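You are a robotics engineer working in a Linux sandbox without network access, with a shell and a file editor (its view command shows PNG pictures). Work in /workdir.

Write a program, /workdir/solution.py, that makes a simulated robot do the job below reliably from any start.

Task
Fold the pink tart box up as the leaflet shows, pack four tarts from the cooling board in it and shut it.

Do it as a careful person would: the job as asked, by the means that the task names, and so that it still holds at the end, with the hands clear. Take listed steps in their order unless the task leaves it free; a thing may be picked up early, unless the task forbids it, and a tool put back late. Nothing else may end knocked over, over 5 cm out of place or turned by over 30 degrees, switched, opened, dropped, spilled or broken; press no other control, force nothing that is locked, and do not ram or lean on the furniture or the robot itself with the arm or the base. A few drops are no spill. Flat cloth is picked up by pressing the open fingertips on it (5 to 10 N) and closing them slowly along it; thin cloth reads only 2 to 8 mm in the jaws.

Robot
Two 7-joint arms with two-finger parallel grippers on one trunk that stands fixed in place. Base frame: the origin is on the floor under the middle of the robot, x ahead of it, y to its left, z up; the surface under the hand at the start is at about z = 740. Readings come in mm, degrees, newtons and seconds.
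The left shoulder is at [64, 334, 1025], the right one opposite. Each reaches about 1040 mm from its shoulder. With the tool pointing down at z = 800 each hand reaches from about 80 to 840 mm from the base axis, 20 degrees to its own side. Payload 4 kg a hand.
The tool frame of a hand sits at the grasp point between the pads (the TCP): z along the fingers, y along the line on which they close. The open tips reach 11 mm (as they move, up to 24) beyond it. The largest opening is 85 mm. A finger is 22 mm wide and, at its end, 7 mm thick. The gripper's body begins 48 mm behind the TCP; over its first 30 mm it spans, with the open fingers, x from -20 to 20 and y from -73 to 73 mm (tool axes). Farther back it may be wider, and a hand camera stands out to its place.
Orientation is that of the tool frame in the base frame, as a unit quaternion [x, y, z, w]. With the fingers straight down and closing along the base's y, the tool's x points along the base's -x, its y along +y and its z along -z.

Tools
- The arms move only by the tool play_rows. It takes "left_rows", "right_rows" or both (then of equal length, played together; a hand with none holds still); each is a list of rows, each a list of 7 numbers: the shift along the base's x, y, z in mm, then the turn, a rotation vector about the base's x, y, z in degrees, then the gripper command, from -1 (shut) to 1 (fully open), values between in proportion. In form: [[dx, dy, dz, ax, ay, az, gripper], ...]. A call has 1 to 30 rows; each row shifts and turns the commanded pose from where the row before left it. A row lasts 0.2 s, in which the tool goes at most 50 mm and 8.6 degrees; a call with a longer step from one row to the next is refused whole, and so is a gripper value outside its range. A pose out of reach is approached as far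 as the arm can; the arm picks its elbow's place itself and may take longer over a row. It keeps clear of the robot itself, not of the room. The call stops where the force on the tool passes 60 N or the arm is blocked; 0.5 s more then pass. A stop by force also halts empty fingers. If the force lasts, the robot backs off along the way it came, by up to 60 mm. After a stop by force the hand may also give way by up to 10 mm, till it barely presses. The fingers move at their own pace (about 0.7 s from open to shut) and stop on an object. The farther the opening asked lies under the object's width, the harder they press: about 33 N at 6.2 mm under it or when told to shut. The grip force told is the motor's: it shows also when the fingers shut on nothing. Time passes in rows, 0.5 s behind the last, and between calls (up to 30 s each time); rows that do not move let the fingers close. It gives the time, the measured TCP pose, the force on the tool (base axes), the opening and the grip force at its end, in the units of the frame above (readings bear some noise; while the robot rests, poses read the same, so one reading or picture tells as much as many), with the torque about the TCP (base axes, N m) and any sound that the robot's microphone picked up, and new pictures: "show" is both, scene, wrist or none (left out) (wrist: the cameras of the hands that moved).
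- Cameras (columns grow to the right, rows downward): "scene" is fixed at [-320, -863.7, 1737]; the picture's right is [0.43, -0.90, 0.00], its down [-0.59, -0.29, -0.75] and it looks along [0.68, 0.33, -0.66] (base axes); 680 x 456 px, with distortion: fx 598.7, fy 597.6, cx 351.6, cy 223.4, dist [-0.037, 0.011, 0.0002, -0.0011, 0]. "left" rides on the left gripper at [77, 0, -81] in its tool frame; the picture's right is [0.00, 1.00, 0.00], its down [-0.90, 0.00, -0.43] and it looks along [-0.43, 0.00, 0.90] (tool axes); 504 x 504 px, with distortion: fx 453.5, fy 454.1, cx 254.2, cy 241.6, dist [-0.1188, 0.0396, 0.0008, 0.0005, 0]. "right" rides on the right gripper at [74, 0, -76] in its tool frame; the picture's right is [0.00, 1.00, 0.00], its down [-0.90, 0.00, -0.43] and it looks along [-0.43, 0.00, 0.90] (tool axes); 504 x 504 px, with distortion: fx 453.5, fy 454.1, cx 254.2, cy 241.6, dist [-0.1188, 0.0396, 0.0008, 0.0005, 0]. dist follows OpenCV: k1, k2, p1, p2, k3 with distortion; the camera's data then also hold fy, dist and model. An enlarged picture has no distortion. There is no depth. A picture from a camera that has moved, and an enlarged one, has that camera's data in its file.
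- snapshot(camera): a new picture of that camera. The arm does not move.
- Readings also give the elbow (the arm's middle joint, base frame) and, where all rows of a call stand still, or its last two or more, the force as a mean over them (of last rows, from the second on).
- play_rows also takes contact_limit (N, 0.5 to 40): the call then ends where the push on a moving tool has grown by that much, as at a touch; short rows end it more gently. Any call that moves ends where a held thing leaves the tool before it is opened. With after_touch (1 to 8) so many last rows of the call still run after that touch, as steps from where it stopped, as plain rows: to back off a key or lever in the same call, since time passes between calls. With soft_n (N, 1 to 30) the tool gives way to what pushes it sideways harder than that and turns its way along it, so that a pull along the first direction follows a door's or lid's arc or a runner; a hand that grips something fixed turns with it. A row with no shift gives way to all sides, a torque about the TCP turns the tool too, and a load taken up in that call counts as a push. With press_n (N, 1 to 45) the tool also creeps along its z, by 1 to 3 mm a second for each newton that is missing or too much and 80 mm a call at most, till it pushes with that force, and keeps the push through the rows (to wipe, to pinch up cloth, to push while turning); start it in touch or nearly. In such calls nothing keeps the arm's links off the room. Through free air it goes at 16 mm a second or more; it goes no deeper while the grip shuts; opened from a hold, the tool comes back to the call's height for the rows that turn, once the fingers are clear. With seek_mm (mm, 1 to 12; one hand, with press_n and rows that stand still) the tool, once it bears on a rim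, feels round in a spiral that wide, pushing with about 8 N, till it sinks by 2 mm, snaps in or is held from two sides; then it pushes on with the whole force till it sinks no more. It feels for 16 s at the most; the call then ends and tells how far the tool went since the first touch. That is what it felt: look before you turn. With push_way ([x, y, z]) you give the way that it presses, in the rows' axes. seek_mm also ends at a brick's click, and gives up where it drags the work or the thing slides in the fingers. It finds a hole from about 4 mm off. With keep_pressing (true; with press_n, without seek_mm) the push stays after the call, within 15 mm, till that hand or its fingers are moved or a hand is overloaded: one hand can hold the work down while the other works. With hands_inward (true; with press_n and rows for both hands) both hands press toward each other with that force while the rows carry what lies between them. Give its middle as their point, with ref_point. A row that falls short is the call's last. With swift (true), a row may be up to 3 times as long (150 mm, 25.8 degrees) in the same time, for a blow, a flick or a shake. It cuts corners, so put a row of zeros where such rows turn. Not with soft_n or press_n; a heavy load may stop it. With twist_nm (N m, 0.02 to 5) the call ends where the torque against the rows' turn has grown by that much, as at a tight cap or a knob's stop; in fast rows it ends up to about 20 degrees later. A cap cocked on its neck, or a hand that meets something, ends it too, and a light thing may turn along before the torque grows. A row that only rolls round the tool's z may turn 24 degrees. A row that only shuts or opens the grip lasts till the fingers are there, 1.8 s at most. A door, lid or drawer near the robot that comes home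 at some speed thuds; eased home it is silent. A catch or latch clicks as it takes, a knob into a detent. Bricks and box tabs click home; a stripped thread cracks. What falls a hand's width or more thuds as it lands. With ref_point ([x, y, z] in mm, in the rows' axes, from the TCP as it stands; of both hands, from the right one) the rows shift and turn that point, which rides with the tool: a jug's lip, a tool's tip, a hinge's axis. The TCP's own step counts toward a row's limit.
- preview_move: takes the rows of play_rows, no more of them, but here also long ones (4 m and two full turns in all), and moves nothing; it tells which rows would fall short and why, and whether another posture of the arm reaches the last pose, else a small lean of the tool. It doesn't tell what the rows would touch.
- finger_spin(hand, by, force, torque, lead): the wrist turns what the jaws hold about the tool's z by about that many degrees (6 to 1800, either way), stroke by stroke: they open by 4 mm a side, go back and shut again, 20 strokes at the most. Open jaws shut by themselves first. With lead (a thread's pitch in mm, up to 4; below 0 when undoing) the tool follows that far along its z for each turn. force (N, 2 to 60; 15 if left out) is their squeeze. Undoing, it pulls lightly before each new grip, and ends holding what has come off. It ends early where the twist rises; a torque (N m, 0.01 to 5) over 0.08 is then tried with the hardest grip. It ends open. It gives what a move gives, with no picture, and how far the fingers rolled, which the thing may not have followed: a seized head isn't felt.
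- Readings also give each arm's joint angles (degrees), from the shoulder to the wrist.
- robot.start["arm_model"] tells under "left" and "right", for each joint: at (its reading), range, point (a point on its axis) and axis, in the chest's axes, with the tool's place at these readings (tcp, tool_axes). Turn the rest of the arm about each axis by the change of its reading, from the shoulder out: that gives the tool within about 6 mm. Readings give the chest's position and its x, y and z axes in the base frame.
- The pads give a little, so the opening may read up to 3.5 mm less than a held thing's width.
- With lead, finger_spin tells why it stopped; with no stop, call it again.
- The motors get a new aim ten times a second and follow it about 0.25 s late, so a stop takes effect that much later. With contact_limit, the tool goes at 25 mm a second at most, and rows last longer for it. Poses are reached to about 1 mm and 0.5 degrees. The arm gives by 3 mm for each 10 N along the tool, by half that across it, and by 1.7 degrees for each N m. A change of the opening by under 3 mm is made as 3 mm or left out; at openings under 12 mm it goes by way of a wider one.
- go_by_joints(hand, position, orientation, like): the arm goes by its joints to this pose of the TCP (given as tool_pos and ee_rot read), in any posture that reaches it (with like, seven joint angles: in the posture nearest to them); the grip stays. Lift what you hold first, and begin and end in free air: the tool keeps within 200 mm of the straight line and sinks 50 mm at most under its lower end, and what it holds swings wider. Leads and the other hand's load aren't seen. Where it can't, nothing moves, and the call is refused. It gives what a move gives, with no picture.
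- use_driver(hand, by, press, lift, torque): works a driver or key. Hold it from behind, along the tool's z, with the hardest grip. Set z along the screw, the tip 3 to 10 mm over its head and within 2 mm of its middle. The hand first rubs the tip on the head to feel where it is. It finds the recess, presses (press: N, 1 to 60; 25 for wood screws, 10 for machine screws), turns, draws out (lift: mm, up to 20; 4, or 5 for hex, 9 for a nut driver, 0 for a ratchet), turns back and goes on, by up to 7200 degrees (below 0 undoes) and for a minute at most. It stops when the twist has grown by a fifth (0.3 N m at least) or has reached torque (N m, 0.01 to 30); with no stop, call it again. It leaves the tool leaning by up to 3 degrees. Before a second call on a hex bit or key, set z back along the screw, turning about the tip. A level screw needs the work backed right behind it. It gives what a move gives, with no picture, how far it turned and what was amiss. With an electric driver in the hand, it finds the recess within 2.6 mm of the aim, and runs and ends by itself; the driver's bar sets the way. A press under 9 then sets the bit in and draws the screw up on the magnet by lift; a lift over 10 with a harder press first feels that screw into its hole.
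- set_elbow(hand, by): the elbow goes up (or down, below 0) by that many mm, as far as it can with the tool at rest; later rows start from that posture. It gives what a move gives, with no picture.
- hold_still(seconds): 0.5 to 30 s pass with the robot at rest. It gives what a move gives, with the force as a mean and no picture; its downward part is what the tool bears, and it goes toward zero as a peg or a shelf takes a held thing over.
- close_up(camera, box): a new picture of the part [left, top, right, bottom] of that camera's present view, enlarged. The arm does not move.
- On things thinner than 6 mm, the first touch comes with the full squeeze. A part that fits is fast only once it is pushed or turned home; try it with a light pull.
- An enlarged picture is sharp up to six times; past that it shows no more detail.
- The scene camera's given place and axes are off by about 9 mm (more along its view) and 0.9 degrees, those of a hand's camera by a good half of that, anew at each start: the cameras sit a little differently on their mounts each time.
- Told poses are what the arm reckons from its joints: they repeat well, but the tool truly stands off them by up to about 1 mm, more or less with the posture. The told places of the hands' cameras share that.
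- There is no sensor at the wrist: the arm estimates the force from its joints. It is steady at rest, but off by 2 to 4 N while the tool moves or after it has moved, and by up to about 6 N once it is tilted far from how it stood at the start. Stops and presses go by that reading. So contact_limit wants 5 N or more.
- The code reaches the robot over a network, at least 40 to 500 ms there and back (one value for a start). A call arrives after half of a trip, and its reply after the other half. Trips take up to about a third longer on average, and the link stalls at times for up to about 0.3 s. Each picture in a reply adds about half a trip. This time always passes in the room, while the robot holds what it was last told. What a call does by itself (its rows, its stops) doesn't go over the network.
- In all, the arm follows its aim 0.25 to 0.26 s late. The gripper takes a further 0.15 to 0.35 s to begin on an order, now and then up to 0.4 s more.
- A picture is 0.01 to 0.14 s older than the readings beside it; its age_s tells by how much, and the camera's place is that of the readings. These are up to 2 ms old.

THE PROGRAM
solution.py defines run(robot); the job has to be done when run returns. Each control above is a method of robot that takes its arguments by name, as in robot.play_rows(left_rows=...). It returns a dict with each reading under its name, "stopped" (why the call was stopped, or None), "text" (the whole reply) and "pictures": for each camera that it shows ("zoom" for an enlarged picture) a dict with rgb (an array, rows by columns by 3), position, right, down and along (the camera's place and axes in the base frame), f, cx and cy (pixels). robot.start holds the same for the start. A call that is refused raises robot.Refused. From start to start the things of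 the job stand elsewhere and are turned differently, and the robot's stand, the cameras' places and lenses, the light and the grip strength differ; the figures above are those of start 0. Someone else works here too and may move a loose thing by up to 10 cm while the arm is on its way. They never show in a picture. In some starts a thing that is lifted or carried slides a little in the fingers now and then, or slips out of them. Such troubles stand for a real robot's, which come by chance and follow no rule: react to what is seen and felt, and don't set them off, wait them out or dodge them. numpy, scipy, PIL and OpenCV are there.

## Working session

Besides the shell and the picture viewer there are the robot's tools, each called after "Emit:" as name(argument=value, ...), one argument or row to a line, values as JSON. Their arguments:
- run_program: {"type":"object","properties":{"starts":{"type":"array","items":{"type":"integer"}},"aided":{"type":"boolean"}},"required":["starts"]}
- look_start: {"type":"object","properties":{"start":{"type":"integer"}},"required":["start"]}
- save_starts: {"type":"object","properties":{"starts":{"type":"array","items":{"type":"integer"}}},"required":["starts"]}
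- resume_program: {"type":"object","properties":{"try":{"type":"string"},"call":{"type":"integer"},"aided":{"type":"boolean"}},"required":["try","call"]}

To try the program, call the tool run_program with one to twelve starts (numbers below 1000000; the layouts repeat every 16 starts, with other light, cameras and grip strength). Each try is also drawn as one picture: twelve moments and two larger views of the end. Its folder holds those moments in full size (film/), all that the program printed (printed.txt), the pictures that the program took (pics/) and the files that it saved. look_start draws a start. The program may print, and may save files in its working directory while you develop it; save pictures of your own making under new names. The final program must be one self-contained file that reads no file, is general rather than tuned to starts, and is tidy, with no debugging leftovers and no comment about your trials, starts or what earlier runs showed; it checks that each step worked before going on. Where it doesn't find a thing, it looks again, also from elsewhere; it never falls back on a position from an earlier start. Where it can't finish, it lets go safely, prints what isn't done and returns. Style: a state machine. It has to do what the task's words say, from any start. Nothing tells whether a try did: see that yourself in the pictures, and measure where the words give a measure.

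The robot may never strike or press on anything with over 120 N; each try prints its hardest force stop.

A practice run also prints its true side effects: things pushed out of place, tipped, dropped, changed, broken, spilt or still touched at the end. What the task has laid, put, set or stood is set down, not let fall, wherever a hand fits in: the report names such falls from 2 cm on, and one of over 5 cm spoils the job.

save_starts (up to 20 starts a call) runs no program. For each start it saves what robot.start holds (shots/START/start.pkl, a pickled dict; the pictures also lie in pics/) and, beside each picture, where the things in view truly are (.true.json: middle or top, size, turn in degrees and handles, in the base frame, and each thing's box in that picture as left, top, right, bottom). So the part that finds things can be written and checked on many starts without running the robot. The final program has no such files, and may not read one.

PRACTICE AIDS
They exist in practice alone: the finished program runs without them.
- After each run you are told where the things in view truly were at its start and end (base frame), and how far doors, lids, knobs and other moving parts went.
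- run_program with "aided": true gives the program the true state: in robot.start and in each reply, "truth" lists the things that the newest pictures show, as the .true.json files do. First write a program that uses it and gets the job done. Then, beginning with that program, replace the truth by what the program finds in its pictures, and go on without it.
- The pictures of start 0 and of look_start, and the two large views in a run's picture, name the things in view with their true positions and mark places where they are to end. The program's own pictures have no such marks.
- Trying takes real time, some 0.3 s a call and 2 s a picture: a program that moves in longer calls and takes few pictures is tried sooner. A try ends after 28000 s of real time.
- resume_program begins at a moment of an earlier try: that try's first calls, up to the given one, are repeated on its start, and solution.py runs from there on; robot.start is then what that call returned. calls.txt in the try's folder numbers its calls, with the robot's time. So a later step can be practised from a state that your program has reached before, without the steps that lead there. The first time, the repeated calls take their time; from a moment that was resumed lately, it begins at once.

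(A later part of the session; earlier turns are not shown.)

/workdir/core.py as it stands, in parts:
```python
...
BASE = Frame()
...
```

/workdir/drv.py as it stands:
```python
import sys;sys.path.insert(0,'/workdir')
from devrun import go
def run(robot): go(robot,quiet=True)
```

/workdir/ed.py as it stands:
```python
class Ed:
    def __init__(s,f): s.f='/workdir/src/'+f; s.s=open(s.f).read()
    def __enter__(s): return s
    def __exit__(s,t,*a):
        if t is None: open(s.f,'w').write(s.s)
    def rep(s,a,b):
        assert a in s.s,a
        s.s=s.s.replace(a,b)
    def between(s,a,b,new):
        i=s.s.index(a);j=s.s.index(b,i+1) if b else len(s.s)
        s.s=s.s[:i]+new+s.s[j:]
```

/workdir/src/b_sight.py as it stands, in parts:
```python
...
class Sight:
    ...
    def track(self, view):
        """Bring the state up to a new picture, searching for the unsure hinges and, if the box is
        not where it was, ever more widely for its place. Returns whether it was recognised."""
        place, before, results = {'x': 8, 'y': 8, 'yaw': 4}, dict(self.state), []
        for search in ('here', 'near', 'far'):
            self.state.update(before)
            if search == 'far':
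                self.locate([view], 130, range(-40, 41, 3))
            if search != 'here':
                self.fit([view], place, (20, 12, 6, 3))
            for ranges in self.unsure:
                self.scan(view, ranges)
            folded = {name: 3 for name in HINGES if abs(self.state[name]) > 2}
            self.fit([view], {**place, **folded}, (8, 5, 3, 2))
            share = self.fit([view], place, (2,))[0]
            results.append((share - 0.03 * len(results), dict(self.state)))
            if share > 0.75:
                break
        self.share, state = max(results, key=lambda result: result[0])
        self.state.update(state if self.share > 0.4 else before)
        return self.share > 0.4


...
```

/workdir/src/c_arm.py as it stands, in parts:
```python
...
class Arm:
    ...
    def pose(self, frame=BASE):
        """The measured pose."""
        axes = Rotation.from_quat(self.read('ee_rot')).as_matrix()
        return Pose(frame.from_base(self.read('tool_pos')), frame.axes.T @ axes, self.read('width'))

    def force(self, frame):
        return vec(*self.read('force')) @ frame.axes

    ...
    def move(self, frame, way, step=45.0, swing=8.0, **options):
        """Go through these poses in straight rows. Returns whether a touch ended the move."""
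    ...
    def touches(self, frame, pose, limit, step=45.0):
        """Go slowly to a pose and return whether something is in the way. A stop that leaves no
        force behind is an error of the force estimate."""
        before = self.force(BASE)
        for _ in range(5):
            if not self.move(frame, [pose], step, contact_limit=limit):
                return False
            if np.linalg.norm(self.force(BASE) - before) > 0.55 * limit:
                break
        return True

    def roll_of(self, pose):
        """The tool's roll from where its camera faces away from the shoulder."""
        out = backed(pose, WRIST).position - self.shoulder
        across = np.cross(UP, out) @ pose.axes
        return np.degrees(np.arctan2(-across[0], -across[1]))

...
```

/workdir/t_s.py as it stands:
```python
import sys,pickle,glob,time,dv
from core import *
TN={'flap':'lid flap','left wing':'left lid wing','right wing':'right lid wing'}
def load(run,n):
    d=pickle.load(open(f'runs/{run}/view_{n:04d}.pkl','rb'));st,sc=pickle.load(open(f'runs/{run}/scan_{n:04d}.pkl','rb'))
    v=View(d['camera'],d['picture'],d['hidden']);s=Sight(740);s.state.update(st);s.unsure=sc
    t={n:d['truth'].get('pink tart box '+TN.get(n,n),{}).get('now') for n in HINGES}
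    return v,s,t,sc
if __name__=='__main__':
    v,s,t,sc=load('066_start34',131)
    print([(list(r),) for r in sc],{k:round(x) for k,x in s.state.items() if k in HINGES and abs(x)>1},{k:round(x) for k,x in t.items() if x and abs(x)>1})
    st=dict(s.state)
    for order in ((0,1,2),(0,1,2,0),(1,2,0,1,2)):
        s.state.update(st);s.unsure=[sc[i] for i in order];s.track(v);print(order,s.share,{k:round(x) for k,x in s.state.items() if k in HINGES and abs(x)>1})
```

View /workdir/v/s.png

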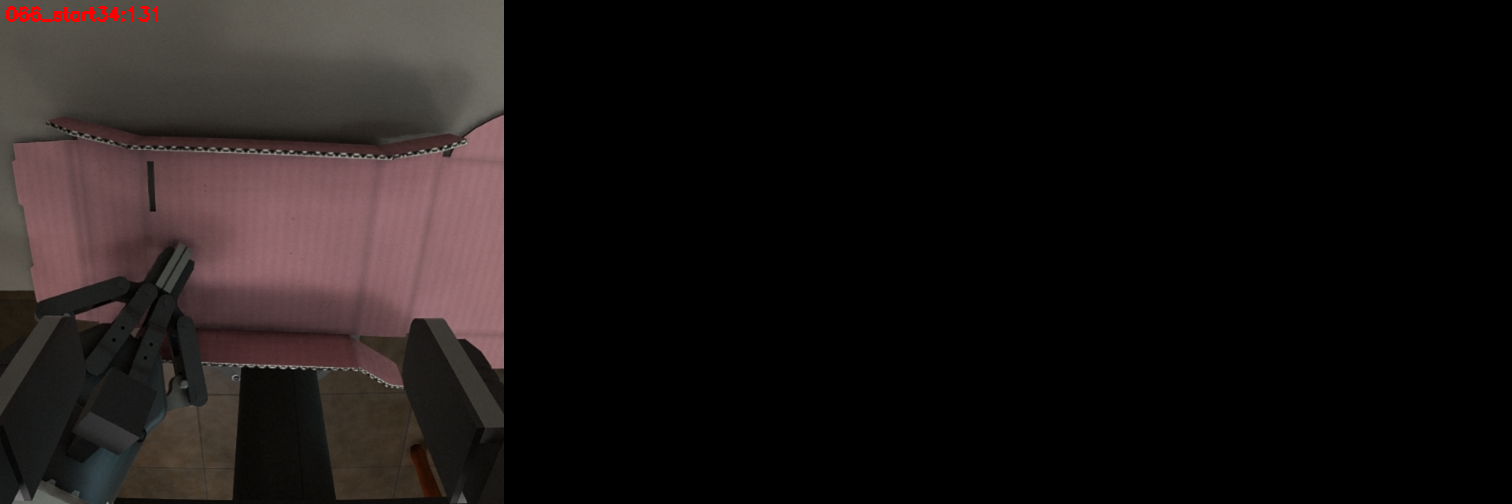

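```bash
cd /workdir && python - <<'E'
from ed import Ed
with Ed('b_sight.py') as e:
    e.rep("""            for ranges in self.unsure:
""","""            for ranges in self.unsure * min(len(self.unsure), 2):
""")
with Ed('c_arm.py') as e:
    e.between("        before = self.force(BASE)\n        for _ in range(5):","    def roll_of","""        before = self.force(BASE)
        for _ in range(8):
            if not self.move(frame, [pose], step, contact_limit=limit):
                return False
            if np.linalg.norm(self.force(BASE) - before) > 0.55 * limit:
                break
            if np.linalg.norm(self.pose(frame).position - pose.position) < 5:
                return self.move(frame, [pose])
        return True

""")
E
cat > t_s2.py <<'E'
from t_s import *
from multiprocessing import Pool
def one(f):
    run=f.split('/')[1];n=int(f[-8:-4])
    st,sc=pickle.load(open(f,'rb'))
    if len(sc)<2: return
    v,s,t,sc=load(run,n);t0=time.process_time();s.track(v)
    bad={k:(round(s.state[k]),round(t[k])) for r in sc for k in r if t[k] is not None and abs(s.state[k]-t[k])>3.5}
    return run,n,round(s.share,2),round(time.process_time()-t0,1),bad
with Pool(8) as p:
    for r in p.map(one,sorted(glob.glob('runs/06[56]_start*/scan_*.pkl'))):
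        if r and r[-1]: print(r)
E
nproc; time python t_s2.py
```

```text
2
('065_start19', 97, 0.85, 4.6, {'right back ear': (-36, -30)})
('065_start24', 100, 0.81, 4.6, {'right back ear': (-40, -32)})
('065_start26', 97, 0.8, 4.7, {'right front ear': (-29, -34), 'right back ear': (-43, -34)})
('065_start27', 78, 0.86, 4.6, {'right back ear': (-39, -32)})
('066_start16', 79, 0.86, 9.2, {'right back ear': (-46, -29)})
('066_start20', 85, 0.83, 4.5, {'right front ear': (-29, -33), 'right back ear': (-25, -33)})
('066_start22', 70, 0.84, 4.4, {'right back ear': (-43, -29)})
('066_start25', 93, 0.82, 4.5, {'right front ear': (-28, -32), 'right back ear': (-39, -32)})
('066_start34', 113, 0.77, 4.6, {'left front ear': (-6, 0), 'left back ear': (12, 0)})
('066_start42', 97, 0.79, 4.6, {'right front ear': (-27, -33), 'right back ear': (-39, -33)})
real	1m56.007s
user	3m43.604s
sys	0m0.757s
```

```bash
cd /workdir && cat solution.py && python dry.py 2>&1 | tail -5
```

```text
import sys;sys.path.insert(0,'/workdir')
from devrun import auto
def run(robot): auto(robot,'066',quiet=True,stop_at='fold_back_wall')
   roll_front/raise_wall:front wall l span 261..363 hands 96 column 487 j6 51 card 69 plate 192 link 363
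   roll_front/working_on l span 261..408 hands 30 column 429 j6 51 card 58 plate 240 link 250
   roll_front/roll_inner_wall l span 262..380 hands 21 column 506 j6 57 card 51 plate 262 link 269
   fold_right_wing/lift_from_below:right wing l span 498..532 hands 19 column 192 j6 53 card 67 plate 97 link 155
   shut_lid l span 259..399 hands 33 column 459 j6 62 card 999 plate 180 link 269
```

Emit:
resume_program(
  try="066_start22",
  call=148,
  aided=true,
)

```text
start 22: the program ran to its end; ended at 390 s after 44 calls; force stops 0; side effects: tart box is still touched; picture: runs/071_start22/film.png
truly, at the start (base frame, mm): pink tart box middle [612.0, -343.0, 741.0], turned 134.0 degrees; tart middle [917.0, -282.0, 759.0], turned -81.0 degrees; pink tart box inside top [610.0, -344.0, 743.0], turned 134.0 degrees; tart middle [882.0, -207.0, 759.0], turned -118.0 degrees; tart middle [953.0, -357.0, 759.0], turned -44.0 degrees; tart middle [846.0, -132.0, 759.0], turned -155.0 degrees; pink tart box right back ear middle [470.0, -344.0, 741.0], turned to 0.0 degrees (shut 90.0, open 0.0); pink tart box back wall middle [537.0, -415.0, 741.0], turned to -0.0 degrees (shut 90.0, open 0.0); pink tart box right lid wing middle [403.0, -421.0, 741.0], turned to 0.0 degrees (shut 90.0, open 0.0); pink tart box lid middle [467.0, -483.0, 741.0], turned to 0.0 degrees (shut 90.0, open 0.0); pink tart box right side middle [543.0, -272.0, 741.0], turned to 0.0 degrees (shut 90.0, open 0.0); pink tart box left back ear middle [606.0, -484.0, 741.0], turned to 0.0 degrees (shut 90.0, open 0.0); pink tart box left lid wing middle [526.0, -548.0, 741.0], turned to 0.0 degrees (shut 90.0, open 0.0); pink tart box lid flap middle [399.0, -547.0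, 741.0], turned to 0.0 degrees (shut 90.0, open 0.0); pink tart box left side middle [680.0, -413.0, 741.0], turned to 0.0 degrees (shut 90.0, open 0.0); pink tart box front wall middle [686.0, -271.0, 741.0], turned to -0.0 degrees (shut 90.0, open 0.0)
truly, at the end (base frame, mm): pink tart box middle [556.0, -281.0, 741.0], turned 132.0 degrees; tart middle [917.0, -282.0, 759.0], turned -81.0 degrees; pink tart box inside top [555.0, -283.0, 743.0], turned 132.0 degrees; tart middle [882.0, -207.0, 759.0], turned -118.0 degrees; tart middle [953.0, -357.0, 759.0], turned -44.0 degrees; tart middle [846.0, -132.0, 759.0], turned -155.0 degrees; pink tart box right back ear middle [463.0, -295.0, 763.0], turned to 89.2 degrees (shut 90.0, open 0.0); pink tart box back wall middle [479.0, -350.0, 741.0], turned to 0.4 degrees (shut 90.0, open 0.0); pink tart box left back ear middle [533.0, -371.0, 763.0], turned to 92.7 degrees (shut 90.0, open 0.0); pink tart box right side middle [506.0, -224.0, 763.0], turned to 90.5 degrees (shut 90.0, open 0.0); pink tart box left side middle [607.0, -338.0, 763.0], turned to 90.6 degrees (shut 90.0, open 0.0); pink tart box inner wall middle [612.0, -232.0, 764.0], turned to 93.7 degrees (shut 90.0, open 0.0); pink tart box wall top middle [615.0, -229.0, 785.0], turned to 85.3 degrees (shut 90.0, open 0.0); pink tart box front wall middle [617.0, -227.0, 763.0], turned to 89.3 degrees (shut 90.0, open 0.0); pink tart box lid middle [406.0, -415.0, 742.0], turned to -0.4 degrees (shut 90.0, open 0.0); pink tart box right lid wing middle [345.0, -351.0, 742.0], turned to -0.0 degrees (shut 90.0, open 0.0)
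truly, parts that move: pink tart box right back ear turns from 90 (shut) to 0 (open) degrees: 0 at the start, 0 to 89.7 on the way, 89.2 at the end; pink tart box back wall turns from 90 (shut) to 0 (open) degrees: -0 at the start, -0 to 0.4 on the way, 0.4 at the end; pink tart box right lid wing turns from 90 (shut) to 0 (open) degrees: 0 at the start, 0 to 0 on the way, -0 at the end; pink tart box lid turns from 90 (shut) to 0 (open) degrees: 0 at the start, -0.4 to 0 on the way, -0.4 at the end; pink tart box right side turns from 90 (shut) to 0 (open) degrees: 0 at the start, 0 to 90.7 on the way, 90.5 at the end; pink tart box left back ear turns from 90 (shut) to 0 (open) degrees: 0 at the start, 0 to 92.8 on the way, 92.7 at the end; pink tart box left lid wing turns from 90 (shut) to 0 (open) degrees: 0 at the start, 0 to 0 on the way, 0 at the end; pink tart box lid flap turns from 90 (shut) to 0 (open) degrees: 0 at the start, 0 to 0 on the way, 0 at the end
resumed (np.float64(0.30000000000001137), '066_start22', 148)
end c192 t389 real 58s err[0.1, 0.5, 0.4] 0.2  | FW89 WT85 IW94 LS91 LBE93 LFE90 RS90 RBE89 RFE90
```

```bash
cd /workdir && cp drv.py solution.py && python -c "import dv"
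```

```text
(no output)
```

Emit:
run_program(
  starts=[32,33,35,36,37,38,39,40,41,43,44,46],
  aided=true,
)

```text
start 32: the program ran to its end; ended at 931 s after 501 calls; force stops 0; side effects: none; picture: runs/072_start32/film.png
truly, at the start (base frame, mm): pink tart box middle [563.0, -427.0, 741.0], turned 131.0 degrees; tart middle [901.0, -257.0, 759.0], turned 77.0 degrees; pink tart box inside top [562.0, -428.0, 743.0], turned 131.0 degrees; tart middle [795.0, -129.0, 759.0], turned 151.0 degrees; tart middle [848.0, -193.0, 759.0], turned 114.0 degrees; tart middle [955.0, -320.0, 759.0], turned 40.0 degrees; pink tart box back wall middle [485.0, -494.0, 741.0], turned to -0.0 degrees (shut 90.0, open 0.0); pink tart box left back ear middle [550.0, -568.0, 741.0], turned to 0.0 degrees (shut 90.0, open 0.0); pink tart box right back ear middle [421.0, -420.0, 741.0], turned to 0.0 degrees (shut 90.0, open 0.0); pink tart box lid middle [411.0, -559.0, 741.0], turned to 0.0 degrees (shut 90.0, open 0.0); pink tart box left side middle [627.0, -501.0, 741.0], turned to 0.0 degrees (shut 90.0, open 0.0); pink tart box right side middle [499.0, -353.0, 741.0], turned to 0.0 degrees (shut 90.0, open 0.0); pink tart box left lid wing middle [467.0, -627.0, 741.0], turned to 0.0 degrees (shut 90.0, open 0.0); pink tart box right lid wing middle [351.0, -494.0, 741.0], turned to 0.0 degrees (shut 90.0, open 0.0); pink tart box front wall middle [641.0, -359.0, 741.0], turned to -0.0 degrees (shut 90.0, open 0.0); pink tart box lid flap middle [341.0, -620.0, 741.0], turned to 0.0 degrees (shut 90.0, open 0.0)
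truly, at the end (base frame, mm): pink tart box middle [534.0, -374.0, 741.0], turned 136.0 degrees; pink tart box inside top [533.0, -375.0, 743.0], turned 136.0 degrees; pink tart box right side middle [480.0, -320.0, 763.0], turned to 90.3 degrees (shut 90.0, open 0.0); pink tart box right lid wing middle [481.0, -328.0, 767.0], turned to 94.9 degrees (shut 90.0, open 0.0); pink tart box wall top middle [589.0, -318.0, 785.0], turned to 83.4 degrees (shut 90.0, open 0.0); pink tart box lid flap middle [583.0, -324.0, 766.0], turned to 86.0 degrees (shut 90.0, open 0.0); pink tart box inner wall middle [587.0, -320.0, 764.0], turned to 95.5 degrees (shut 90.0, open 0.0); pink tart box front wall middle [592.0, -315.0, 763.0], turned to 89.3 degrees (shut 90.0, open 0.0); pink tart box lid middle [529.0, -379.0, 784.0], turned to 93.5 degrees (shut 90.0, open 0.0); pink tart box right back ear middle [442.0, -394.0, 763.0], turned to 89.4 degrees (shut 90.0, open 0.0); pink tart box back wall middle [477.0, -433.0, 763.0], turned to 87.1 degrees (shut 90.0, open 0.0); pink tart box left back ear middle [517.0, -466.0, 763.0], turned to 89.4 degrees (shut 90.0, open 0.0); pink tart box left lid wing middle [582.0, -426.0, 767.0], turned to 95.5 degrees (shut 90.0, open 0.0); pink tart box left side middle [589.0, -427.0, 763.0], turned to 90.4 degrees (shut 90.0, open 0.0); crate end middle [322.0, -767.0, 810.0], turned -135.0 degrees; crate end middle [296.0, -793.0, 810.0], turned -135.0 degrees
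truly, parts that move: pink tart box back wall turns from 90 (shut) to 0 (open) degrees: -0 at the start, -0.1 to 90.6 on the way, 87.1 at the end; pink tart box left back ear turns from 90 (shut) to 0 (open) degrees: 0 at the start, -65.1 to 159.1 on the way, 89.4 at the end; pink tart box right back ear turns from 90 (shut) to 0 (open) degrees: 0 at the start, -59.3 to 155.5 on the way, 89.4 at the end; pink tart box lid turns from 90 (shut) to 0 (open) degrees: 0 at the start, -2.4 to 93.5 on the way, 93.5 at the end; pink tart box left side turns from 90 (shut) to 0 (open) degrees: 0 at the start, -0.1 to 156.5 on the way, 90.4 at the end; pink tart box right side turns from 90 (shut) to 0 (open) degrees: 0 at the start, 0 to 154.9 on the way, 90.3 at the end; pink tart box left lid wing turns from 90 (shut) to 0 (open) degrees: 0 at the start, 0 to 163 on the way, 95.5 at the end; pink tart box right lid wing turns from 90 (shut) to 0 (open) degrees: 0 at the start, -0.2 to 161.3 on the way, 94.9 at the end
c406 place_tart: the tart is not in the fingers
end c501 t931 real 758s err[-0.2, -1.1, 0.7] 0.4 WT80/83 LID91/94 LBE93/89 | FW89 WT83 IW96 BW87 LID94 FL86 LS90 LBE89 LFE90 LW96 RS90 RBE89 RFE90 RW95

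start 33: the program ran to its end; ended at 891 s after 466 calls; force stops 0; side effects: none; picture: runs/072_start33/film.png
truly, at the start (base frame, mm): pink tart box middle [614.0, -383.0, 741.0], turned 117.0 degrees; tart middle [832.0, -213.0, 759.0], turned 148.0 degrees; pink tart box inside top [612.0, -384.0, 743.0], turned 117.0 degrees; tart middle [912.0, -236.0, 759.0], turned 111.0 degrees; tart middle [752.0, -190.0, 759.0], turned -175.0 degrees; tart middle [992.0, -259.0, 759.0], turned 74.0 degrees; pink tart box back wall middle [522.0, -430.0, 741.0], turned to -0.0 degrees (shut 90.0, open 0.0); pink tart box right back ear middle [478.0, -343.0, 741.0], turned to 0.0 degrees (shut 90.0, open 0.0); pink tart box right lid wing middle [392.0, -398.0, 741.0], turned to 0.0 degrees (shut 90.0, open 0.0); pink tart box lid middle [435.0, -476.0, 741.0], turned to 0.0 degrees (shut 90.0, open 0.0); pink tart box right side middle [569.0, -296.0, 741.0], turned to 0.0 degrees (shut 90.0, open 0.0); pink tart box left back ear middle [568.0, -517.0, 741.0], turned to 0.0 degrees (shut 90.0, open 0.0); pink tart box left lid wing middle [474.0, -555.0, 741.0], turned to 0.0 degrees (shut 90.0, open 0.0); pink tart box lid flap middle [352.0, -519.0, 741.0], turned to 0.0 degrees (shut 90.0, open 0.0); pink tart box left side middle [659.0, -470.0, 741.0], turned to 0.0 degrees (shut 90.0, open 0.0); juice cup middle [647.0, 180.0, 758.0], turned -45.0 degrees
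truly, at the end (base frame, mm): pink tart box middle [575.0, -334.0, 741.0], turned 135.0 degrees; pink tart box inside top [574.0, -335.0, 743.0], turned 135.0 degrees; pink tart box right side middle [521.0, -280.0, 763.0], turned to 90.3 degrees (shut 90.0, open 0.0); pink tart box right lid wing middle [522.0, -287.0, 769.0], turned to 95.3 degrees (shut 90.0, open 0.0); pink tart box wall top middle [631.0, -278.0, 785.0], turned to 82.0 degrees (shut 90.0, open 0.0); pink tart box lid flap middle [625.0, -284.0, 768.0], turned to 86.7 degrees (shut 90.0, open 0.0); pink tart box inner wall middle [628.0, -281.0, 764.0], turned to 96.9 degrees (shut 90.0, open 0.0); pink tart box front wall middle [633.0, -276.0, 763.0], turned to 89.4 degrees (shut 90.0, open 0.0); pink tart box lid middle [570.0, -339.0, 785.0], turned to 92.7 degrees (shut 90.0, open 0.0); pink tart box right back ear middle [483.0, -353.0, 763.0], turned to 89.4 degrees (shut 90.0, open 0.0); pink tart box back wall middle [517.0, -392.0, 763.0], turned to 87.0 degrees (shut 90.0, open 0.0); pink tart box left back ear middle [557.0, -426.0, 763.0], turned to 89.3 degrees (shut 90.0, open 0.0); pink tart box left lid wing middle [622.0, -387.0, 769.0], turned to 95.8 degrees (shut 90.0, open 0.0); pink tart box left side middle [629.0, -388.0, 763.0], turned to 89.9 degrees (shut 90.0, open 0.0); crate end middle [322.0, -767.0, 810.0], turned -135.0 degrees; crate end middle [296.0, -793.0, 810.0], turned -135.0 degrees
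truly, parts that move: pink tart box back wall turns from 90 (shut) to 0 (open) degrees: -0 at the start, -0 to 90.6 on the way, 87 at the end; pink tart box right back ear turns from 90 (shut) to 0 (open) degrees: 0 at the start, -57.4 to 155.6 on the way, 89.4 at the end; pink tart box right lid wing turns from 90 (shut) to 0 (open) degrees: 0 at the start, -0.1 to 161.7 on the way, 95.3 at the end; pink tart box lid turns from 90 (shut) to 0 (open) degrees: 0 at the start, -2.4 to 92.7 on the way, 92.7 at the end; pink tart box right side turns from 90 (shut) to 0 (open) degrees: 0 at the start, 0 to 154.3 on the way, 90.3 at the end; pink tart box left back ear turns from 90 (shut) to 0 (open) degrees: 0 at the start, -67.7 to 159.4 on the way, 89.3 at the end; pink tart box left lid wing turns from 90 (shut) to 0 (open) degrees: 0 at the start, 0 to 163.5 on the way, 95.8 at the end; pink tart box lid flap turns from 90 (shut) to 0 (open) degrees: 0 at the start, 0 to 108.5 on the way, 86.7 at the end
end c466 t891 real 705s err[-0.2, -1.1, 0.8] -0.1 LBE92/89 | FW89 WT82 IW97 BW87 LID93 FL87 LS90 LBE89 LFE90 LW96 RS90 RBE89 RFE90 RW95

start 35: the program ran to its end; ended at 1152 s after 506 calls; force stops 0; side effects: none; picture: runs/072_start35/film.png
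truly, at the start (base frame, mm): pink tart box middle [595.0, -510.0, 741.0], turned 122.0 degrees; tart middle [779.0, -236.0, 759.0], turned -121.0 degrees; pink tart box inside top [594.0, -511.0, 743.0], turned 122.0 degrees; tart middle [748.0, -159.0, 759.0], turned -158.0 degrees; tart middle [843.0, -389.0, 759.0], turned -47.0 degrees; tart middle [811.0, -312.0, 759.0], turned -84.0 degrees; pink tart box lid middle [424.0, -617.0, 741.0], turned to 0.0 degrees (shut 90.0, open 0.0); pink tart box back wall middle [507.0, -565.0, 741.0], turned to -0.0 degrees (shut 90.0, open 0.0); crate end middle [287.0, -731.0, 810.0], turned -135.0 degrees; pink tart box right lid wing middle [375.0, -543.0, 741.0], turned to 0.0 degrees (shut 90.0, open 0.0); pink tart box left lid wing middle [468.0, -693.0, 741.0], turned to 0.0 degrees (shut 90.0, open 0.0); pink tart box lid flap middle [345.0, -666.0, 741.0], turned to 0.0 degrees (shut 90.0, open 0.0); pink tart box right back ear middle [456.0, -481.0, 741.0], turned to 0.0 degrees (shut 90.0, open 0.0); pink tart box left back ear middle [560.0, -648.0, 741.0], turned to 0.0 degrees (shut 90.0, open 0.0); crate end middle [260.0, -758.0, 810.0], turned -135.0 degrees; pink tart box right side middle [543.0, -427.0, 741.0], turned to 0.0 degrees (shut 90.0, open 0.0)
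truly, at the end (base frame, mm): pink tart box middle [525.0, -315.0, 741.0], turned 134.0 degrees; pink tart box inside top [524.0, -316.0, 743.0], turned 134.0 degrees; pink tart box right side middle [472.0, -260.0, 763.0], turned to 89.9 degrees (shut 90.0, open 0.0); pink tart box right lid wing middle [473.0, -267.0, 768.0], turned to 95.6 degrees (shut 90.0, open 0.0); pink tart box wall top middle [582.0, -261.0, 785.0], turned to 83.2 degrees (shut 90.0, open 0.0); pink tart box lid flap middle [576.0, -267.0, 768.0], turned to 86.5 degrees (shut 90.0, open 0.0); pink tart box inner wall middle [579.0, -263.0, 764.0], turned to 95.8 degrees (shut 90.0, open 0.0); pink tart box front wall middle [584.0, -258.0, 763.0], turned to 89.3 degrees (shut 90.0, open 0.0); pink tart box lid middle [520.0, -320.0, 785.0], turned to 92.9 degrees (shut 90.0, open 0.0); pink tart box right back ear middle [432.0, -332.0, 763.0], turned to 89.3 degrees (shut 90.0, open 0.0); pink tart box back wall middle [465.0, -373.0, 763.0], turned to 87.1 degrees (shut 90.0, open 0.0); pink tart box left back ear middle [505.0, -407.0, 763.0], turned to 89.3 degrees (shut 90.0, open 0.0); pink tart box left lid wing middle [571.0, -369.0, 768.0], turned to 95.9 degrees (shut 90.0, open 0.0); pink tart box left side middle [578.0, -370.0, 763.0], turned to 89.8 degrees (shut 90.0, open 0.0); crate end middle [287.0, -731.0, 810.0], turned -135.0 degrees; crate end middle [260.0, -758.0, 810.0], turned -135.0 degrees
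truly, parts that move: pink tart box lid turns from 90 (shut) to 0 (open) degrees: 0 at the start, -2.5 to 92.9 on the way, 92.9 at the end; pink tart box back wall turns from 90 (shut) to 0 (open) degrees: -0 at the start, -0 to 90.6 on the way, 87.1 at the end; pink tart box right lid wing turns from 90 (shut) to 0 (open) degrees: 0 at the start, 0 to 161.7 on the way, 95.6 at the end; pink tart box left lid wing turns from 90 (shut) to 0 (open) degrees: 0 at the start, 0 to 162.8 on the way, 95.9 at the end; pink tart box lid flap turns from 90 (shut) to 0 (open) degrees: 0 at the start, 0 to 108 on the way, 86.5 at the end; pink tart box right back ear turns from 90 (shut) to 0 (open) degrees: 0 at the start, -55.9 to 155 on the way, 89.3 at the end; pink tart box left back ear turns from 90 (shut) to 0 (open) degrees: 0 at the start, -62.3 to 157.6 on the way, 89.3 at the end; pink tart box right side turns from 90 (shut) to 0 (open) degrees: 0 at the start, 0 to 153.7 on the way, 89.9 at the end
end c506 t1152 real 796s err[0.6, -1.9, 0.4] 0.1 WT80/83 LBE92/89 LW99/96 | FW89 WT83 IW96 BW87 LID93 FL86 LS90 LBE89 LFE90 LW96 RS90 RBE89 RFE90 RW96

start 36: the program ran to its end; ended at 902 s after 479 calls; force stops 0; side effects: none; picture: runs/072_start36/film.png
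truly, at the start (base frame, mm): pink tart box middle [597.0, -400.0, 741.0], turned 146.0 degrees; tart middle [779.0, -252.0, 759.0], turned -81.0 degrees; pink tart box inside top [596.0, -401.0, 743.0], turned 146.0 degrees; tart middle [815.0, -327.0, 759.0], turned -44.0 degrees; tart middle [743.0, -177.0, 759.0], turned -118.0 degrees; tart middle [707.0, -102.0, 759.0], turned -155.0 degrees; pink tart box lid middle [484.0, -566.0, 741.0], turned to 0.0 degrees (shut 90.0, open 0.0); pink tart box lid flap middle [431.0, -643.0, 741.0], turned to 0.0 degrees (shut 90.0, open 0.0); pink tart box right lid wing middle [409.0, -519.0, 741.0], turned to 0.0 degrees (shut 90.0, open 0.0); pink tart box left lid wing middle [556.0, -618.0, 741.0], turned to 0.0 degrees (shut 90.0, open 0.0); pink tart box back wall middle [539.0, -485.0, 741.0], turned to -0.0 degrees (shut 90.0, open 0.0); crate end middle [287.0, -731.0, 810.0], turned -135.0 degrees; pink tart box right back ear middle [459.0, -430.0, 741.0], turned to 0.0 degrees (shut 90.0, open 0.0); pink tart box left back ear middle [621.0, -540.0, 741.0], turned to 0.0 degrees (shut 90.0, open 0.0); crate end middle [260.0, -758.0, 810.0], turned -135.0 degrees; tart box leaflet middle [754.0, -706.0, 873.0], turned -119.0 degrees
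truly, at the end (base frame, mm): pink tart box middle [523.0, -317.0, 741.0], turned 135.0 degrees; pink tart box inside top [522.0, -318.0, 743.0], turned 135.0 degrees; pink tart box right side middle [469.0, -263.0, 763.0], turned to 90.3 degrees (shut 90.0, open 0.0); pink tart box right lid wing middle [470.0, -270.0, 768.0], turned to 95.5 degrees (shut 90.0, open 0.0); pink tart box wall top middle [578.0, -261.0, 785.0], turned to 82.3 degrees (shut 90.0, open 0.0); pink tart box lid flap middle [572.0, -267.0, 768.0], turned to 86.7 degrees (shut 90.0, open 0.0); pink tart box inner wall middle [575.0, -264.0, 764.0], turned to 96.7 degrees (shut 90.0, open 0.0); pink tart box front wall middle [580.0, -259.0, 763.0], turned to 89.4 degrees (shut 90.0, open 0.0); pink tart box lid middle [518.0, -322.0, 785.0], turned to 92.7 degrees (shut 90.0, open 0.0); pink tart box right back ear middle [431.0, -336.0, 763.0], turned to 89.4 degrees (shut 90.0, open 0.0); pink tart box back wall middle [465.0, -376.0, 763.0], turned to 87.0 degrees (shut 90.0, open 0.0); pink tart box left back ear middle [505.0, -409.0, 763.0], turned to 89.4 degrees (shut 90.0, open 0.0); pink tart box left lid wing middle [570.0, -369.0, 768.0], turned to 95.5 degrees (shut 90.0, open 0.0); pink tart box left side middle [577.0, -370.0, 763.0], turned to 90.4 degrees (shut 90.0, open 0.0); crate end middle [287.0, -731.0, 810.0], turned -135.0 degrees; crate end middle [260.0, -758.0, 810.0], turned -135.0 degrees
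truly, parts that move: pink tart box lid turns from 90 (shut) to 0 (open) degrees: 0 at the start, -2.4 to 92.7 on the way, 92.7 at the end; pink tart box lid flap turns from 90 (shut) to 0 (open) degrees: 0 at the start, 0 to 106.9 on the way, 86.7 at the end; pink tart box right lid wing turns from 90 (shut) to 0 (open) degrees: 0 at the start, 0 to 162.1 on the way, 95.5 at the end; pink tart box left lid wing turns from 90 (shut) to 0 (open) degrees: 0 at the start, 0 to 161.8 on the way, 95.5 at the end; pink tart box back wall turns from 90 (shut) to 0 (open) degrees: -0 at the start, -0 to 90.6 on the way, 87 at the end; pink tart box right back ear turns from 90 (shut) to 0 (open) degrees: 0 at the start, -67.4 to 153.9 on the way, 89.4 at the end; pink tart box left back ear turns from 90 (shut) to 0 (open) degrees: 0 at the start, -63.9 to 160.6 on the way, 89.4 at the end; pink tart box right side turns from 90 (shut) to 0 (open) degrees: 0 at the start, 0 to 157.2 on the way, 90.3 at the end
end c479 t902 real 714s err[0.2, -3.1, 0.7] -0.5 FW86/89 BW90/87 LID90/93 LBE94/89 | FW89 WT82 IW97 BW87 LID93 FL87 LS90 LBE89 LFE90 LW96 RS90 RBE89 RFE90 RW96

start 37: the program ran to its end; ended at 879 s after 488 calls; force stops 0; side effects: none; picture: runs/072_start37/film.png
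truly, at the start (base frame, mm): pink tart box middle [600.0, -334.0, 741.0], turned 124.0 degrees; tart middle [875.0, -315.0, 759.0], turned 29.0 degrees; pink tart box inside top [599.0, -335.0, 743.0], turned 124.0 degrees; tart middle [834.0, -242.0, 759.0], turned 66.0 degrees; tart middle [794.0, -170.0, 759.0], turned 103.0 degrees; tart middle [753.0, -98.0, 759.0], turned 140.0 degrees; pink tart box left lid wing middle [480.0, -522.0, 741.0], turned to 0.0 degrees (shut 90.0, open 0.0); pink tart box left back ear middle [570.0, -473.0, 741.0], turned to 0.0 degrees (shut 90.0, open 0.0); pink tart box lid middle [433.0, -447.0, 741.0], turned to 0.0 degrees (shut 90.0, open 0.0); tart box leaflet middle [741.0, -587.0, 873.0], turned -142.0 degrees; pink tart box back wall middle [514.0, -392.0, 741.0], turned to -0.0 degrees (shut 90.0, open 0.0); pink tart box lid flap middle [356.0, -499.0, 741.0], turned to 0.0 degrees (shut 90.0, open 0.0); crate end middle [322.0, -696.0, 810.0], turned -135.0 degrees; pink tart box left side middle [655.0, -416.0, 741.0], turned to 0.0 degrees (shut 90.0, open 0.0); pink tart box right lid wing middle [381.0, -375.0, 741.0], turned to 0.0 degrees (shut 90.0, open 0.0); crate end middle [296.0, -723.0, 810.0], turned -135.0 degrees
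truly, at the end (base frame, mm): pink tart box middle [562.0, -275.0, 741.0], turned 135.0 degrees; pink tart box inside top [561.0, -277.0, 743.0], turned 135.0 degrees; pink tart box right side middle [508.0, -221.0, 763.0], turned to 90.2 degrees (shut 90.0, open 0.0); pink tart box right lid wing middle [509.0, -229.0, 767.0], turned to 95.9 degrees (shut 90.0, open 0.0); pink tart box wall top middle [618.0, -220.0, 785.0], turned to 80.5 degrees (shut 90.0, open 0.0); pink tart box lid flap middle [612.0, -226.0, 765.0], turned to 85.9 degrees (shut 90.0, open 0.0); pink tart box inner wall middle [615.0, -223.0, 764.0], turned to 98.5 degrees (shut 90.0, open 0.0); pink tart box front wall middle [620.0, -218.0, 763.0], turned to 89.4 degrees (shut 90.0, open 0.0); pink tart box lid middle [557.0, -280.0, 783.0], turned to 93.7 degrees (shut 90.0, open 0.0); pink tart box back wall middle [504.0, -334.0, 763.0], turned to 87.1 degrees (shut 90.0, open 0.0); pink tart box left back ear middle [543.0, -368.0, 763.0], turned to 89.4 degrees (shut 90.0, open 0.0); pink tart box left lid wing middle [609.0, -328.0, 767.0], turned to 95.4 degrees (shut 90.0, open 0.0); pink tart box left side middle [616.0, -329.0, 763.0], turned to 90.4 degrees (shut 90.0, open 0.0); crate end middle [322.0, -696.0, 810.0], turned -135.0 degrees; crate end middle [296.0, -723.0, 810.0], turned -135.0 degrees; cooling board middle [814.0, -206.0, 745.0], turned 29.0 degrees
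truly, parts that move: pink tart box left lid wing turns from 90 (shut) to 0 (open) degrees: 0 at the start, 0 to 162.3 on the way, 95.4 at the end; pink tart box left back ear turns from 90 (shut) to 0 (open) degrees: 0 at the start, -66.8 to 160.9 on the way, 89.4 at the end; pink tart box lid turns from 90 (shut) to 0 (open) degrees: 0 at the start, -2.5 to 93.7 on the way, 93.7 at the end; pink tart box back wall turns from 90 (shut) to 0 (open) degrees: -0 at the start, -0 to 90.6 on the way, 87.1 at the end; pink tart box lid flap turns from 90 (shut) to 0 (open) degrees: 0 at the start, 0 to 106.1 on the way, 85.9 at the end; pink tart box left side turns from 90 (shut) to 0 (open) degrees: 0 at the start, -0.1 to 157.1 on the way, 90.4 at the end; pink tart box right lid wing turns from 90 (shut) to 0 (open) degrees: 0 at the start, -0.3 to 163 on the way, 95.9 at the end; pink tart box right back ear turns from 90 (shut) to 0 (open) degrees: 0 at the start, -60.3 to 154.6 on the way, 89.4 at the end
c368 pick_tart: the tart is not in the fingers
end c488 t879 real 742s err[1.2, -1.4, 0.6] -0.1 IW96/98 LID91/94 LBE94/89 LW98/95 | FW89 WT80 IW98 BW87 LID94 FL86 LS90 LBE89 LFE90 LW95 RS90 RBE89 RFE90 RW96

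start 38: the program ran to its end; ended at 877 s after 459 calls; force stops 0; side effects: none; picture: runs/072_start38/film.png
truly, at the start (base frame, mm): pink tart box middle [612.0, -343.0, 741.0], turned 134.0 degrees; tart middle [917.0, -282.0, 759.0], turned -81.0 degrees; pink tart box inside top [610.0, -344.0, 743.0], turned 134.0 degrees; tart middle [882.0, -207.0, 759.0], turned -118.0 degrees; tart middle [953.0, -357.0, 759.0], turned -44.0 degrees; tart middle [846.0, -132.0, 759.0], turned -155.0 degrees; pink tart box lid middle [467.0, -483.0, 741.0], turned to 0.0 degrees (shut 90.0, open 0.0); pink tart box left lid wing middle [526.0, -548.0, 741.0], turned to 0.0 degrees (shut 90.0, open 0.0); pink tart box lid flap middle [399.0, -547.0, 741.0], turned to 0.0 degrees (shut 90.0, open 0.0); pink tart box back wall middle [537.0, -414.0, 741.0], turned to -0.0 degrees (shut 90.0, open 0.0); pink tart box left back ear middle [606.0, -484.0, 741.0], turned to 0.0 degrees (shut 90.0, open 0.0); pink tart box right lid wing middle [403.0, -421.0, 741.0], turned to 0.0 degrees (shut 90.0, open 0.0); crate end middle [393.0, -696.0, 810.0], turned -135.0 degrees; pink tart box right back ear middle [470.0, -344.0, 741.0], turned to 0.0 degrees (shut 90.0, open 0.0); crate end middle [366.0, -723.0, 810.0], turned -135.0 degrees; pink tart box left side middle [680.0, -413.0, 741.0], turned to 0.0 degrees (shut 90.0, open 0.0)
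truly, at the end (base frame, mm): pink tart box middle [596.0, -316.0, 741.0], turned 134.0 degrees; pink tart box inside top [595.0, -317.0, 743.0], turned 134.0 degrees; pink tart box right side middle [543.0, -261.0, 763.0], turned to 90.3 degrees (shut 90.0, open 0.0); pink tart box right lid wing middle [544.0, -269.0, 767.0], turned to 95.8 degrees (shut 90.0, open 0.0); pink tart box wall top middle [652.0, -262.0, 785.0], turned to 81.3 degrees (shut 90.0, open 0.0); pink tart box lid flap middle [646.0, -267.0, 765.0], turned to 85.9 degrees (shut 90.0, open 0.0); pink tart box inner wall middle [650.0, -264.0, 764.0], turned to 97.7 degrees (shut 90.0, open 0.0); pink tart box front wall middle [655.0, -259.0, 763.0], turned to 89.4 degrees (shut 90.0, open 0.0); pink tart box lid middle [591.0, -321.0, 783.0], turned to 93.6 degrees (shut 90.0, open 0.0); pink tart box right back ear middle [503.0, -333.0, 763.0], turned to 89.4 degrees (shut 90.0, open 0.0); pink tart box back wall middle [536.0, -374.0, 763.0], turned to 87.1 degrees (shut 90.0, open 0.0); pink tart box left back ear middle [575.0, -408.0, 763.0], turned to 89.4 degrees (shut 90.0, open 0.0); crate end middle [393.0, -696.0, 810.0], turned -135.0 degrees; pink tart box left lid wing middle [642.0, -370.0, 767.0], turned to 95.4 degrees (shut 90.0, open 0.0); pink tart box left side middle [649.0, -371.0, 763.0], turned to 90.4 degrees (shut 90.0, open 0.0); crate end middle [366.0, -723.0, 810.0], turned -135.0 degrees
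truly, parts that move: pink tart box lid turns from 90 (shut) to 0 (open) degrees: 0 at the start, -2.5 to 93.6 on the way, 93.6 at the end; pink tart box left lid wing turns from 90 (shut) to 0 (open) degrees: 0 at the start, 0 to 163.5 on the way, 95.4 at the end; pink tart box lid flap turns from 90 (shut) to 0 (open) degrees: 0 at the start, 0 to 108.1 on the way, 85.9 at the end; pink tart box back wall turns from 90 (shut) to 0 (open) degrees: -0 at the start, -0 to 90.6 on the way, 87.1 at the end; pink tart box left back ear turns from 90 (shut) to 0 (open) degrees: 0 at the start, -63.8 to 160.4 on the way, 89.4 at the end; pink tart box right lid wing turns from 90 (shut) to 0 (open) degrees: 0 at the start, -0.1 to 162.9 on the way, 95.8 at the end; pink tart box right back ear turns from 90 (shut) to 0 (open) degrees: 0 at the start, -62.7 to 155.8 on the way, 89.4 at the end; pink tart box left side turns from 90 (shut) to 0 (open) degrees: 0 at the start, -0.1 to 156.1 on the way, 90.4 at the end
end c459 t877 real 713s err[-0.0, -1.5, 1.3] -0.0 FW86/89 BW90/87 LID90/94 LBE93/89 | FW89 WT81 IW98 BW87 LID94 FL86 LS90 LBE89 LFE90 LW95 RS90 RBE89 RFE90 RW96

start 39: the program ran to its end; ended at 903 s after 437 calls; force stops 0; side effects: none; picture: runs/072_start39/film.png
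truly, at the start (base frame, mm): pink tart box middle [636.0, -464.0, 741.0], turned 134.0 degrees; tart middle [897.0, -195.0, 759.0], turned 99.0 degrees; pink tart box inside top [635.0, -465.0, 743.0], turned 134.0 degrees; tart middle [733.0, -220.0, 759.0], turned 173.0 degrees; tart middle [815.0, -207.0, 759.0], turned 136.0 degrees; tart middle [651.0, -232.0, 759.0], turned -150.0 degrees; pink tart box back wall middle [561.0, -536.0, 741.0], turned to -0.0 degrees (shut 90.0, open 0.0); pink tart box right back ear middle [494.0, -465.0, 741.0], turned to 0.0 degrees (shut 90.0, open 0.0); pink tart box right side middle [568.0, -393.0, 741.0], turned to 0.0 degrees (shut 90.0, open 0.0); pink tart box left back ear middle [630.0, -606.0, 741.0], turned to 0.0 degrees (shut 90.0, open 0.0); pink tart box lid middle [491.0, -604.0, 741.0], turned to 0.0 degrees (shut 90.0, open 0.0); pink tart box left side middle [704.0, -535.0, 741.0], turned to 0.0 degrees (shut 90.0, open 0.0); pink tart box right lid wing middle [427.0, -542.0, 741.0], turned to 0.0 degrees (shut 90.0, open 0.0); pink tart box left lid wing middle [550.0, -669.0, 741.0], turned to 0.0 degrees (shut 90.0, open 0.0); pink tart box front wall middle [710.0, -393.0, 741.0], turned to -0.0 degrees (shut 90.0, open 0.0); pink tart box right front ear middle [644.0, -321.0, 741.0], turned to -0.0 degrees (shut 90.0, open 0.0)
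truly, at the end (base frame, mm): pink tart box middle [454.0, -390.0, 741.0], turned 135.0 degrees; tart middle [897.0, -195.0, 759.0], turned 99.0 degrees; pink tart box inside top [453.0, -391.0, 743.0], turned 135.0 degrees; tart middle [733.0, -220.0, 759.0], turned 173.0 degrees; tart middle [815.0, -207.0, 759.0], turned 136.0 degrees; tart middle [651.0, -232.0, 759.0], turned -150.0 degrees; pink tart box right side middle [400.0, -336.0, 763.0], turned to 90.2 degrees (shut 90.0, open 0.0); pink tart box wall top middle [510.0, -335.0, 785.0], turned to 84.7 degrees (shut 90.0, open 0.0); pink tart box front wall middle [512.0, -332.0, 763.0], turned to 89.3 degrees (shut 90.0, open 0.0); pink tart box right back ear middle [363.0, -408.0, 763.0], turned to 91.0 degrees (shut 90.0, open 0.0); pink tart box lid flap middle [254.0, -590.0, 776.0], turned to 61.6 degrees (shut 90.0, open 0.0); pink tart box left lid wing middle [361.0, -582.0, 770.0], turned to 96.5 degrees (shut 90.0, open 0.0); pink tart box right lid wing middle [262.0, -483.0, 770.0], turned to 95.0 degrees (shut 90.0, open 0.0); pink tart box lid middle [312.0, -532.0, 753.0], turned to -0.8 degrees (shut 90.0, open 0.0); crate end middle [322.0, -767.0, 810.0], turned -135.0 degrees; pink tart box left back ear middle [436.0, -482.0, 763.0], turned to 91.5 degrees (shut 90.0, open 0.0)
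truly, parts that move: pink tart box back wall turns from 90 (shut) to 0 (open) degrees: -0 at the start, -0.1 to 90 on the way, 6.1 at the end; pink tart box right back ear turns from 90 (shut) to 0 (open) degrees: 0 at the start, -60.1 to 158.5 on the way, 91 at the end; pink tart box right side turns from 90 (shut) to 0 (open) degrees: 0 at the start, 0 to 155 on the way, 90.2 at the end; pink tart box left back ear turns from 90 (shut) to 0 (open) degrees: 0 at the start, -66.4 to 158.5 on the way, 91.5 at the end; pink tart box lid turns from 90 (shut) to 0 (open) degrees: 0 at the start, -2.4 to 0.2 on the way, -0.8 at the end; pink tart box left side turns from 90 (shut) to 0 (open) degrees: 0 at the start, -0.1 to 156.9 on the way, 90.3 at the end; pink tart box right lid wing turns from 90 (shut) to 0 (open) degrees: 0 at the start, 0 to 160.2 on the way, 95 at the end; pink tart box left lid wing turns from 90 (shut) to 0 (open) degrees: 0 at the start, 0 to 163 on the way, 96.5 at the end
c299 fold_right_wing: the left arm stopped: out of reach
c319 fold_right_wing: the left arm stopped: out of reach
c339 fold_right_wing: the left arm stopped: out of reach
c382 raise_lid: the left arm stopped: stopped in row 2 (left hand): the arm was blocked (forearm on the robot's body); the commanded pose is now the measured one
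While letting go: the right arm stopped: stopped in row 5 (left hand): the arm was blocked (forearm on the robot's body); the commanded pose is now the measured one
While letting go: the left arm stopped: out of reach
While letting go: the right arm stopped: stopped in row 2 (left hand): the arm was blocked (forearm on the robot's body); the commanded pose is now the measured one
While letting go: the left arm stopped: out of reach
c400 raise_lid: the left arm stopped: out of reach
c415 raise_lid: the left arm stopped: out of reach
While letting go: the left arm stopped: out of reach
While letting go: the left arm stopped: out of reach
c431 raise_lid: the left arm stopped: out of reach
While letting go: the left arm stopped: out of reach
While letting go: the left arm stopped: out of reach
Not done: folding the lid's wings and flap, packing four tarts, shutting the lid
end c437 t903 real 610s err[-0.5, 0.5, 0.9] 0.2 BW2/6 | FW89 WT85 IW94 BW6 FL62 LS90 LBE92 LFE90 LW96 RS90 RBE91 RFE90 RW95

start 40: the program ran to its end; ended at 916 s after 496 calls; force stops 0; side effects: none; picture: runs/072_start40/film.png
truly, at the start (base frame, mm): pink tart box middle [576.0, -472.0, 741.0], turned 136.0 degrees; tart middle [826.0, -357.0, 759.0], turned 78.0 degrees; pink tart box inside top [574.0, -474.0, 743.0], turned 136.0 degrees; tart middle [881.0, -419.0, 759.0], turned 41.0 degrees; tart middle [772.0, -294.0, 759.0], turned 115.0 degrees; tart middle [717.0, -232.0, 759.0], turned 152.0 degrees; pink tart box right back ear middle [434.0, -478.0, 741.0], turned to 0.0 degrees (shut 90.0, open 0.0); pink tart box right side middle [505.0, -404.0, 741.0], turned to 0.0 degrees (shut 90.0, open 0.0); pink tart box right lid wing middle [370.0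, -558.0, 741.0], turned to 0.0 degrees (shut 90.0, open 0.0); pink tart box back wall middle [504.0, -547.0, 741.0], turned to -0.0 degrees (shut 90.0, open 0.0); pink tart box lid middle [436.0, -617.0, 741.0], turned to 0.0 degrees (shut 90.0, open 0.0); pink tart box right front ear middle [578.0, -328.0, 741.0], turned to -0.0 degrees (shut 90.0, open 0.0); pink tart box left back ear middle [575.0, -614.0, 741.0], turned to 0.0 degrees (shut 90.0, open 0.0); pink tart box lid flap middle [371.0, -685.0, 741.0], turned to 0.0 degrees (shut 90.0, open 0.0); pink tart box left lid wing middle [498.0, -681.0, 741.0], turned to 0.0 degrees (shut 90.0, open 0.0); crate end middle [287.0, -731.0, 810.0], turned -135.0 degrees
truly, at the end (base frame, mm): pink tart box middle [510.0, -327.0, 741.0], turned 134.0 degrees; pink tart box inside top [509.0, -328.0, 743.0], turned 134.0 degrees; pink tart box right side middle [456.0, -272.0, 763.0], turned to 90.3 degrees (shut 90.0, open 0.0); pink tart box right lid wing middle [458.0, -279.0, 769.0], turned to 95.4 degrees (shut 90.0, open 0.0); pink tart box wall top middle [566.0, -272.0, 785.0], turned to 81.7 degrees (shut 90.0, open 0.0); pink tart box lid flap middle [560.0, -278.0, 768.0], turned to 86.8 degrees (shut 90.0, open 0.0); pink tart box inner wall middle [563.0, -275.0, 764.0], turned to 97.3 degrees (shut 90.0, open 0.0); pink tart box front wall middle [568.0, -270.0, 763.0], turned to 89.4 degrees (shut 90.0, open 0.0); pink tart box lid middle [505.0, -332.0, 785.0], turned to 92.6 degrees (shut 90.0, open 0.0); pink tart box back wall middle [450.0, -384.0, 763.0], turned to 87.0 degrees (shut 90.0, open 0.0); pink tart box left back ear middle [490.0, -419.0, 763.0], turned to 89.3 degrees (shut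 90.0, open 0.0); pink tart box left lid wing middle [556.0, -380.0, 769.0], turned to 96.2 degrees (shut 90.0, open 0.0); pink tart box left side middle [563.0, -382.0, 763.0], turned to 90.2 degrees (shut 90.0, open 0.0); crate end middle [287.0, -731.0, 810.0], turned -135.0 degrees; crate end middle [260.0, -758.0, 810.0], turned -135.0 degrees; short board stand middle [233.0, -785.0, 752.0], turned -135.0 degrees
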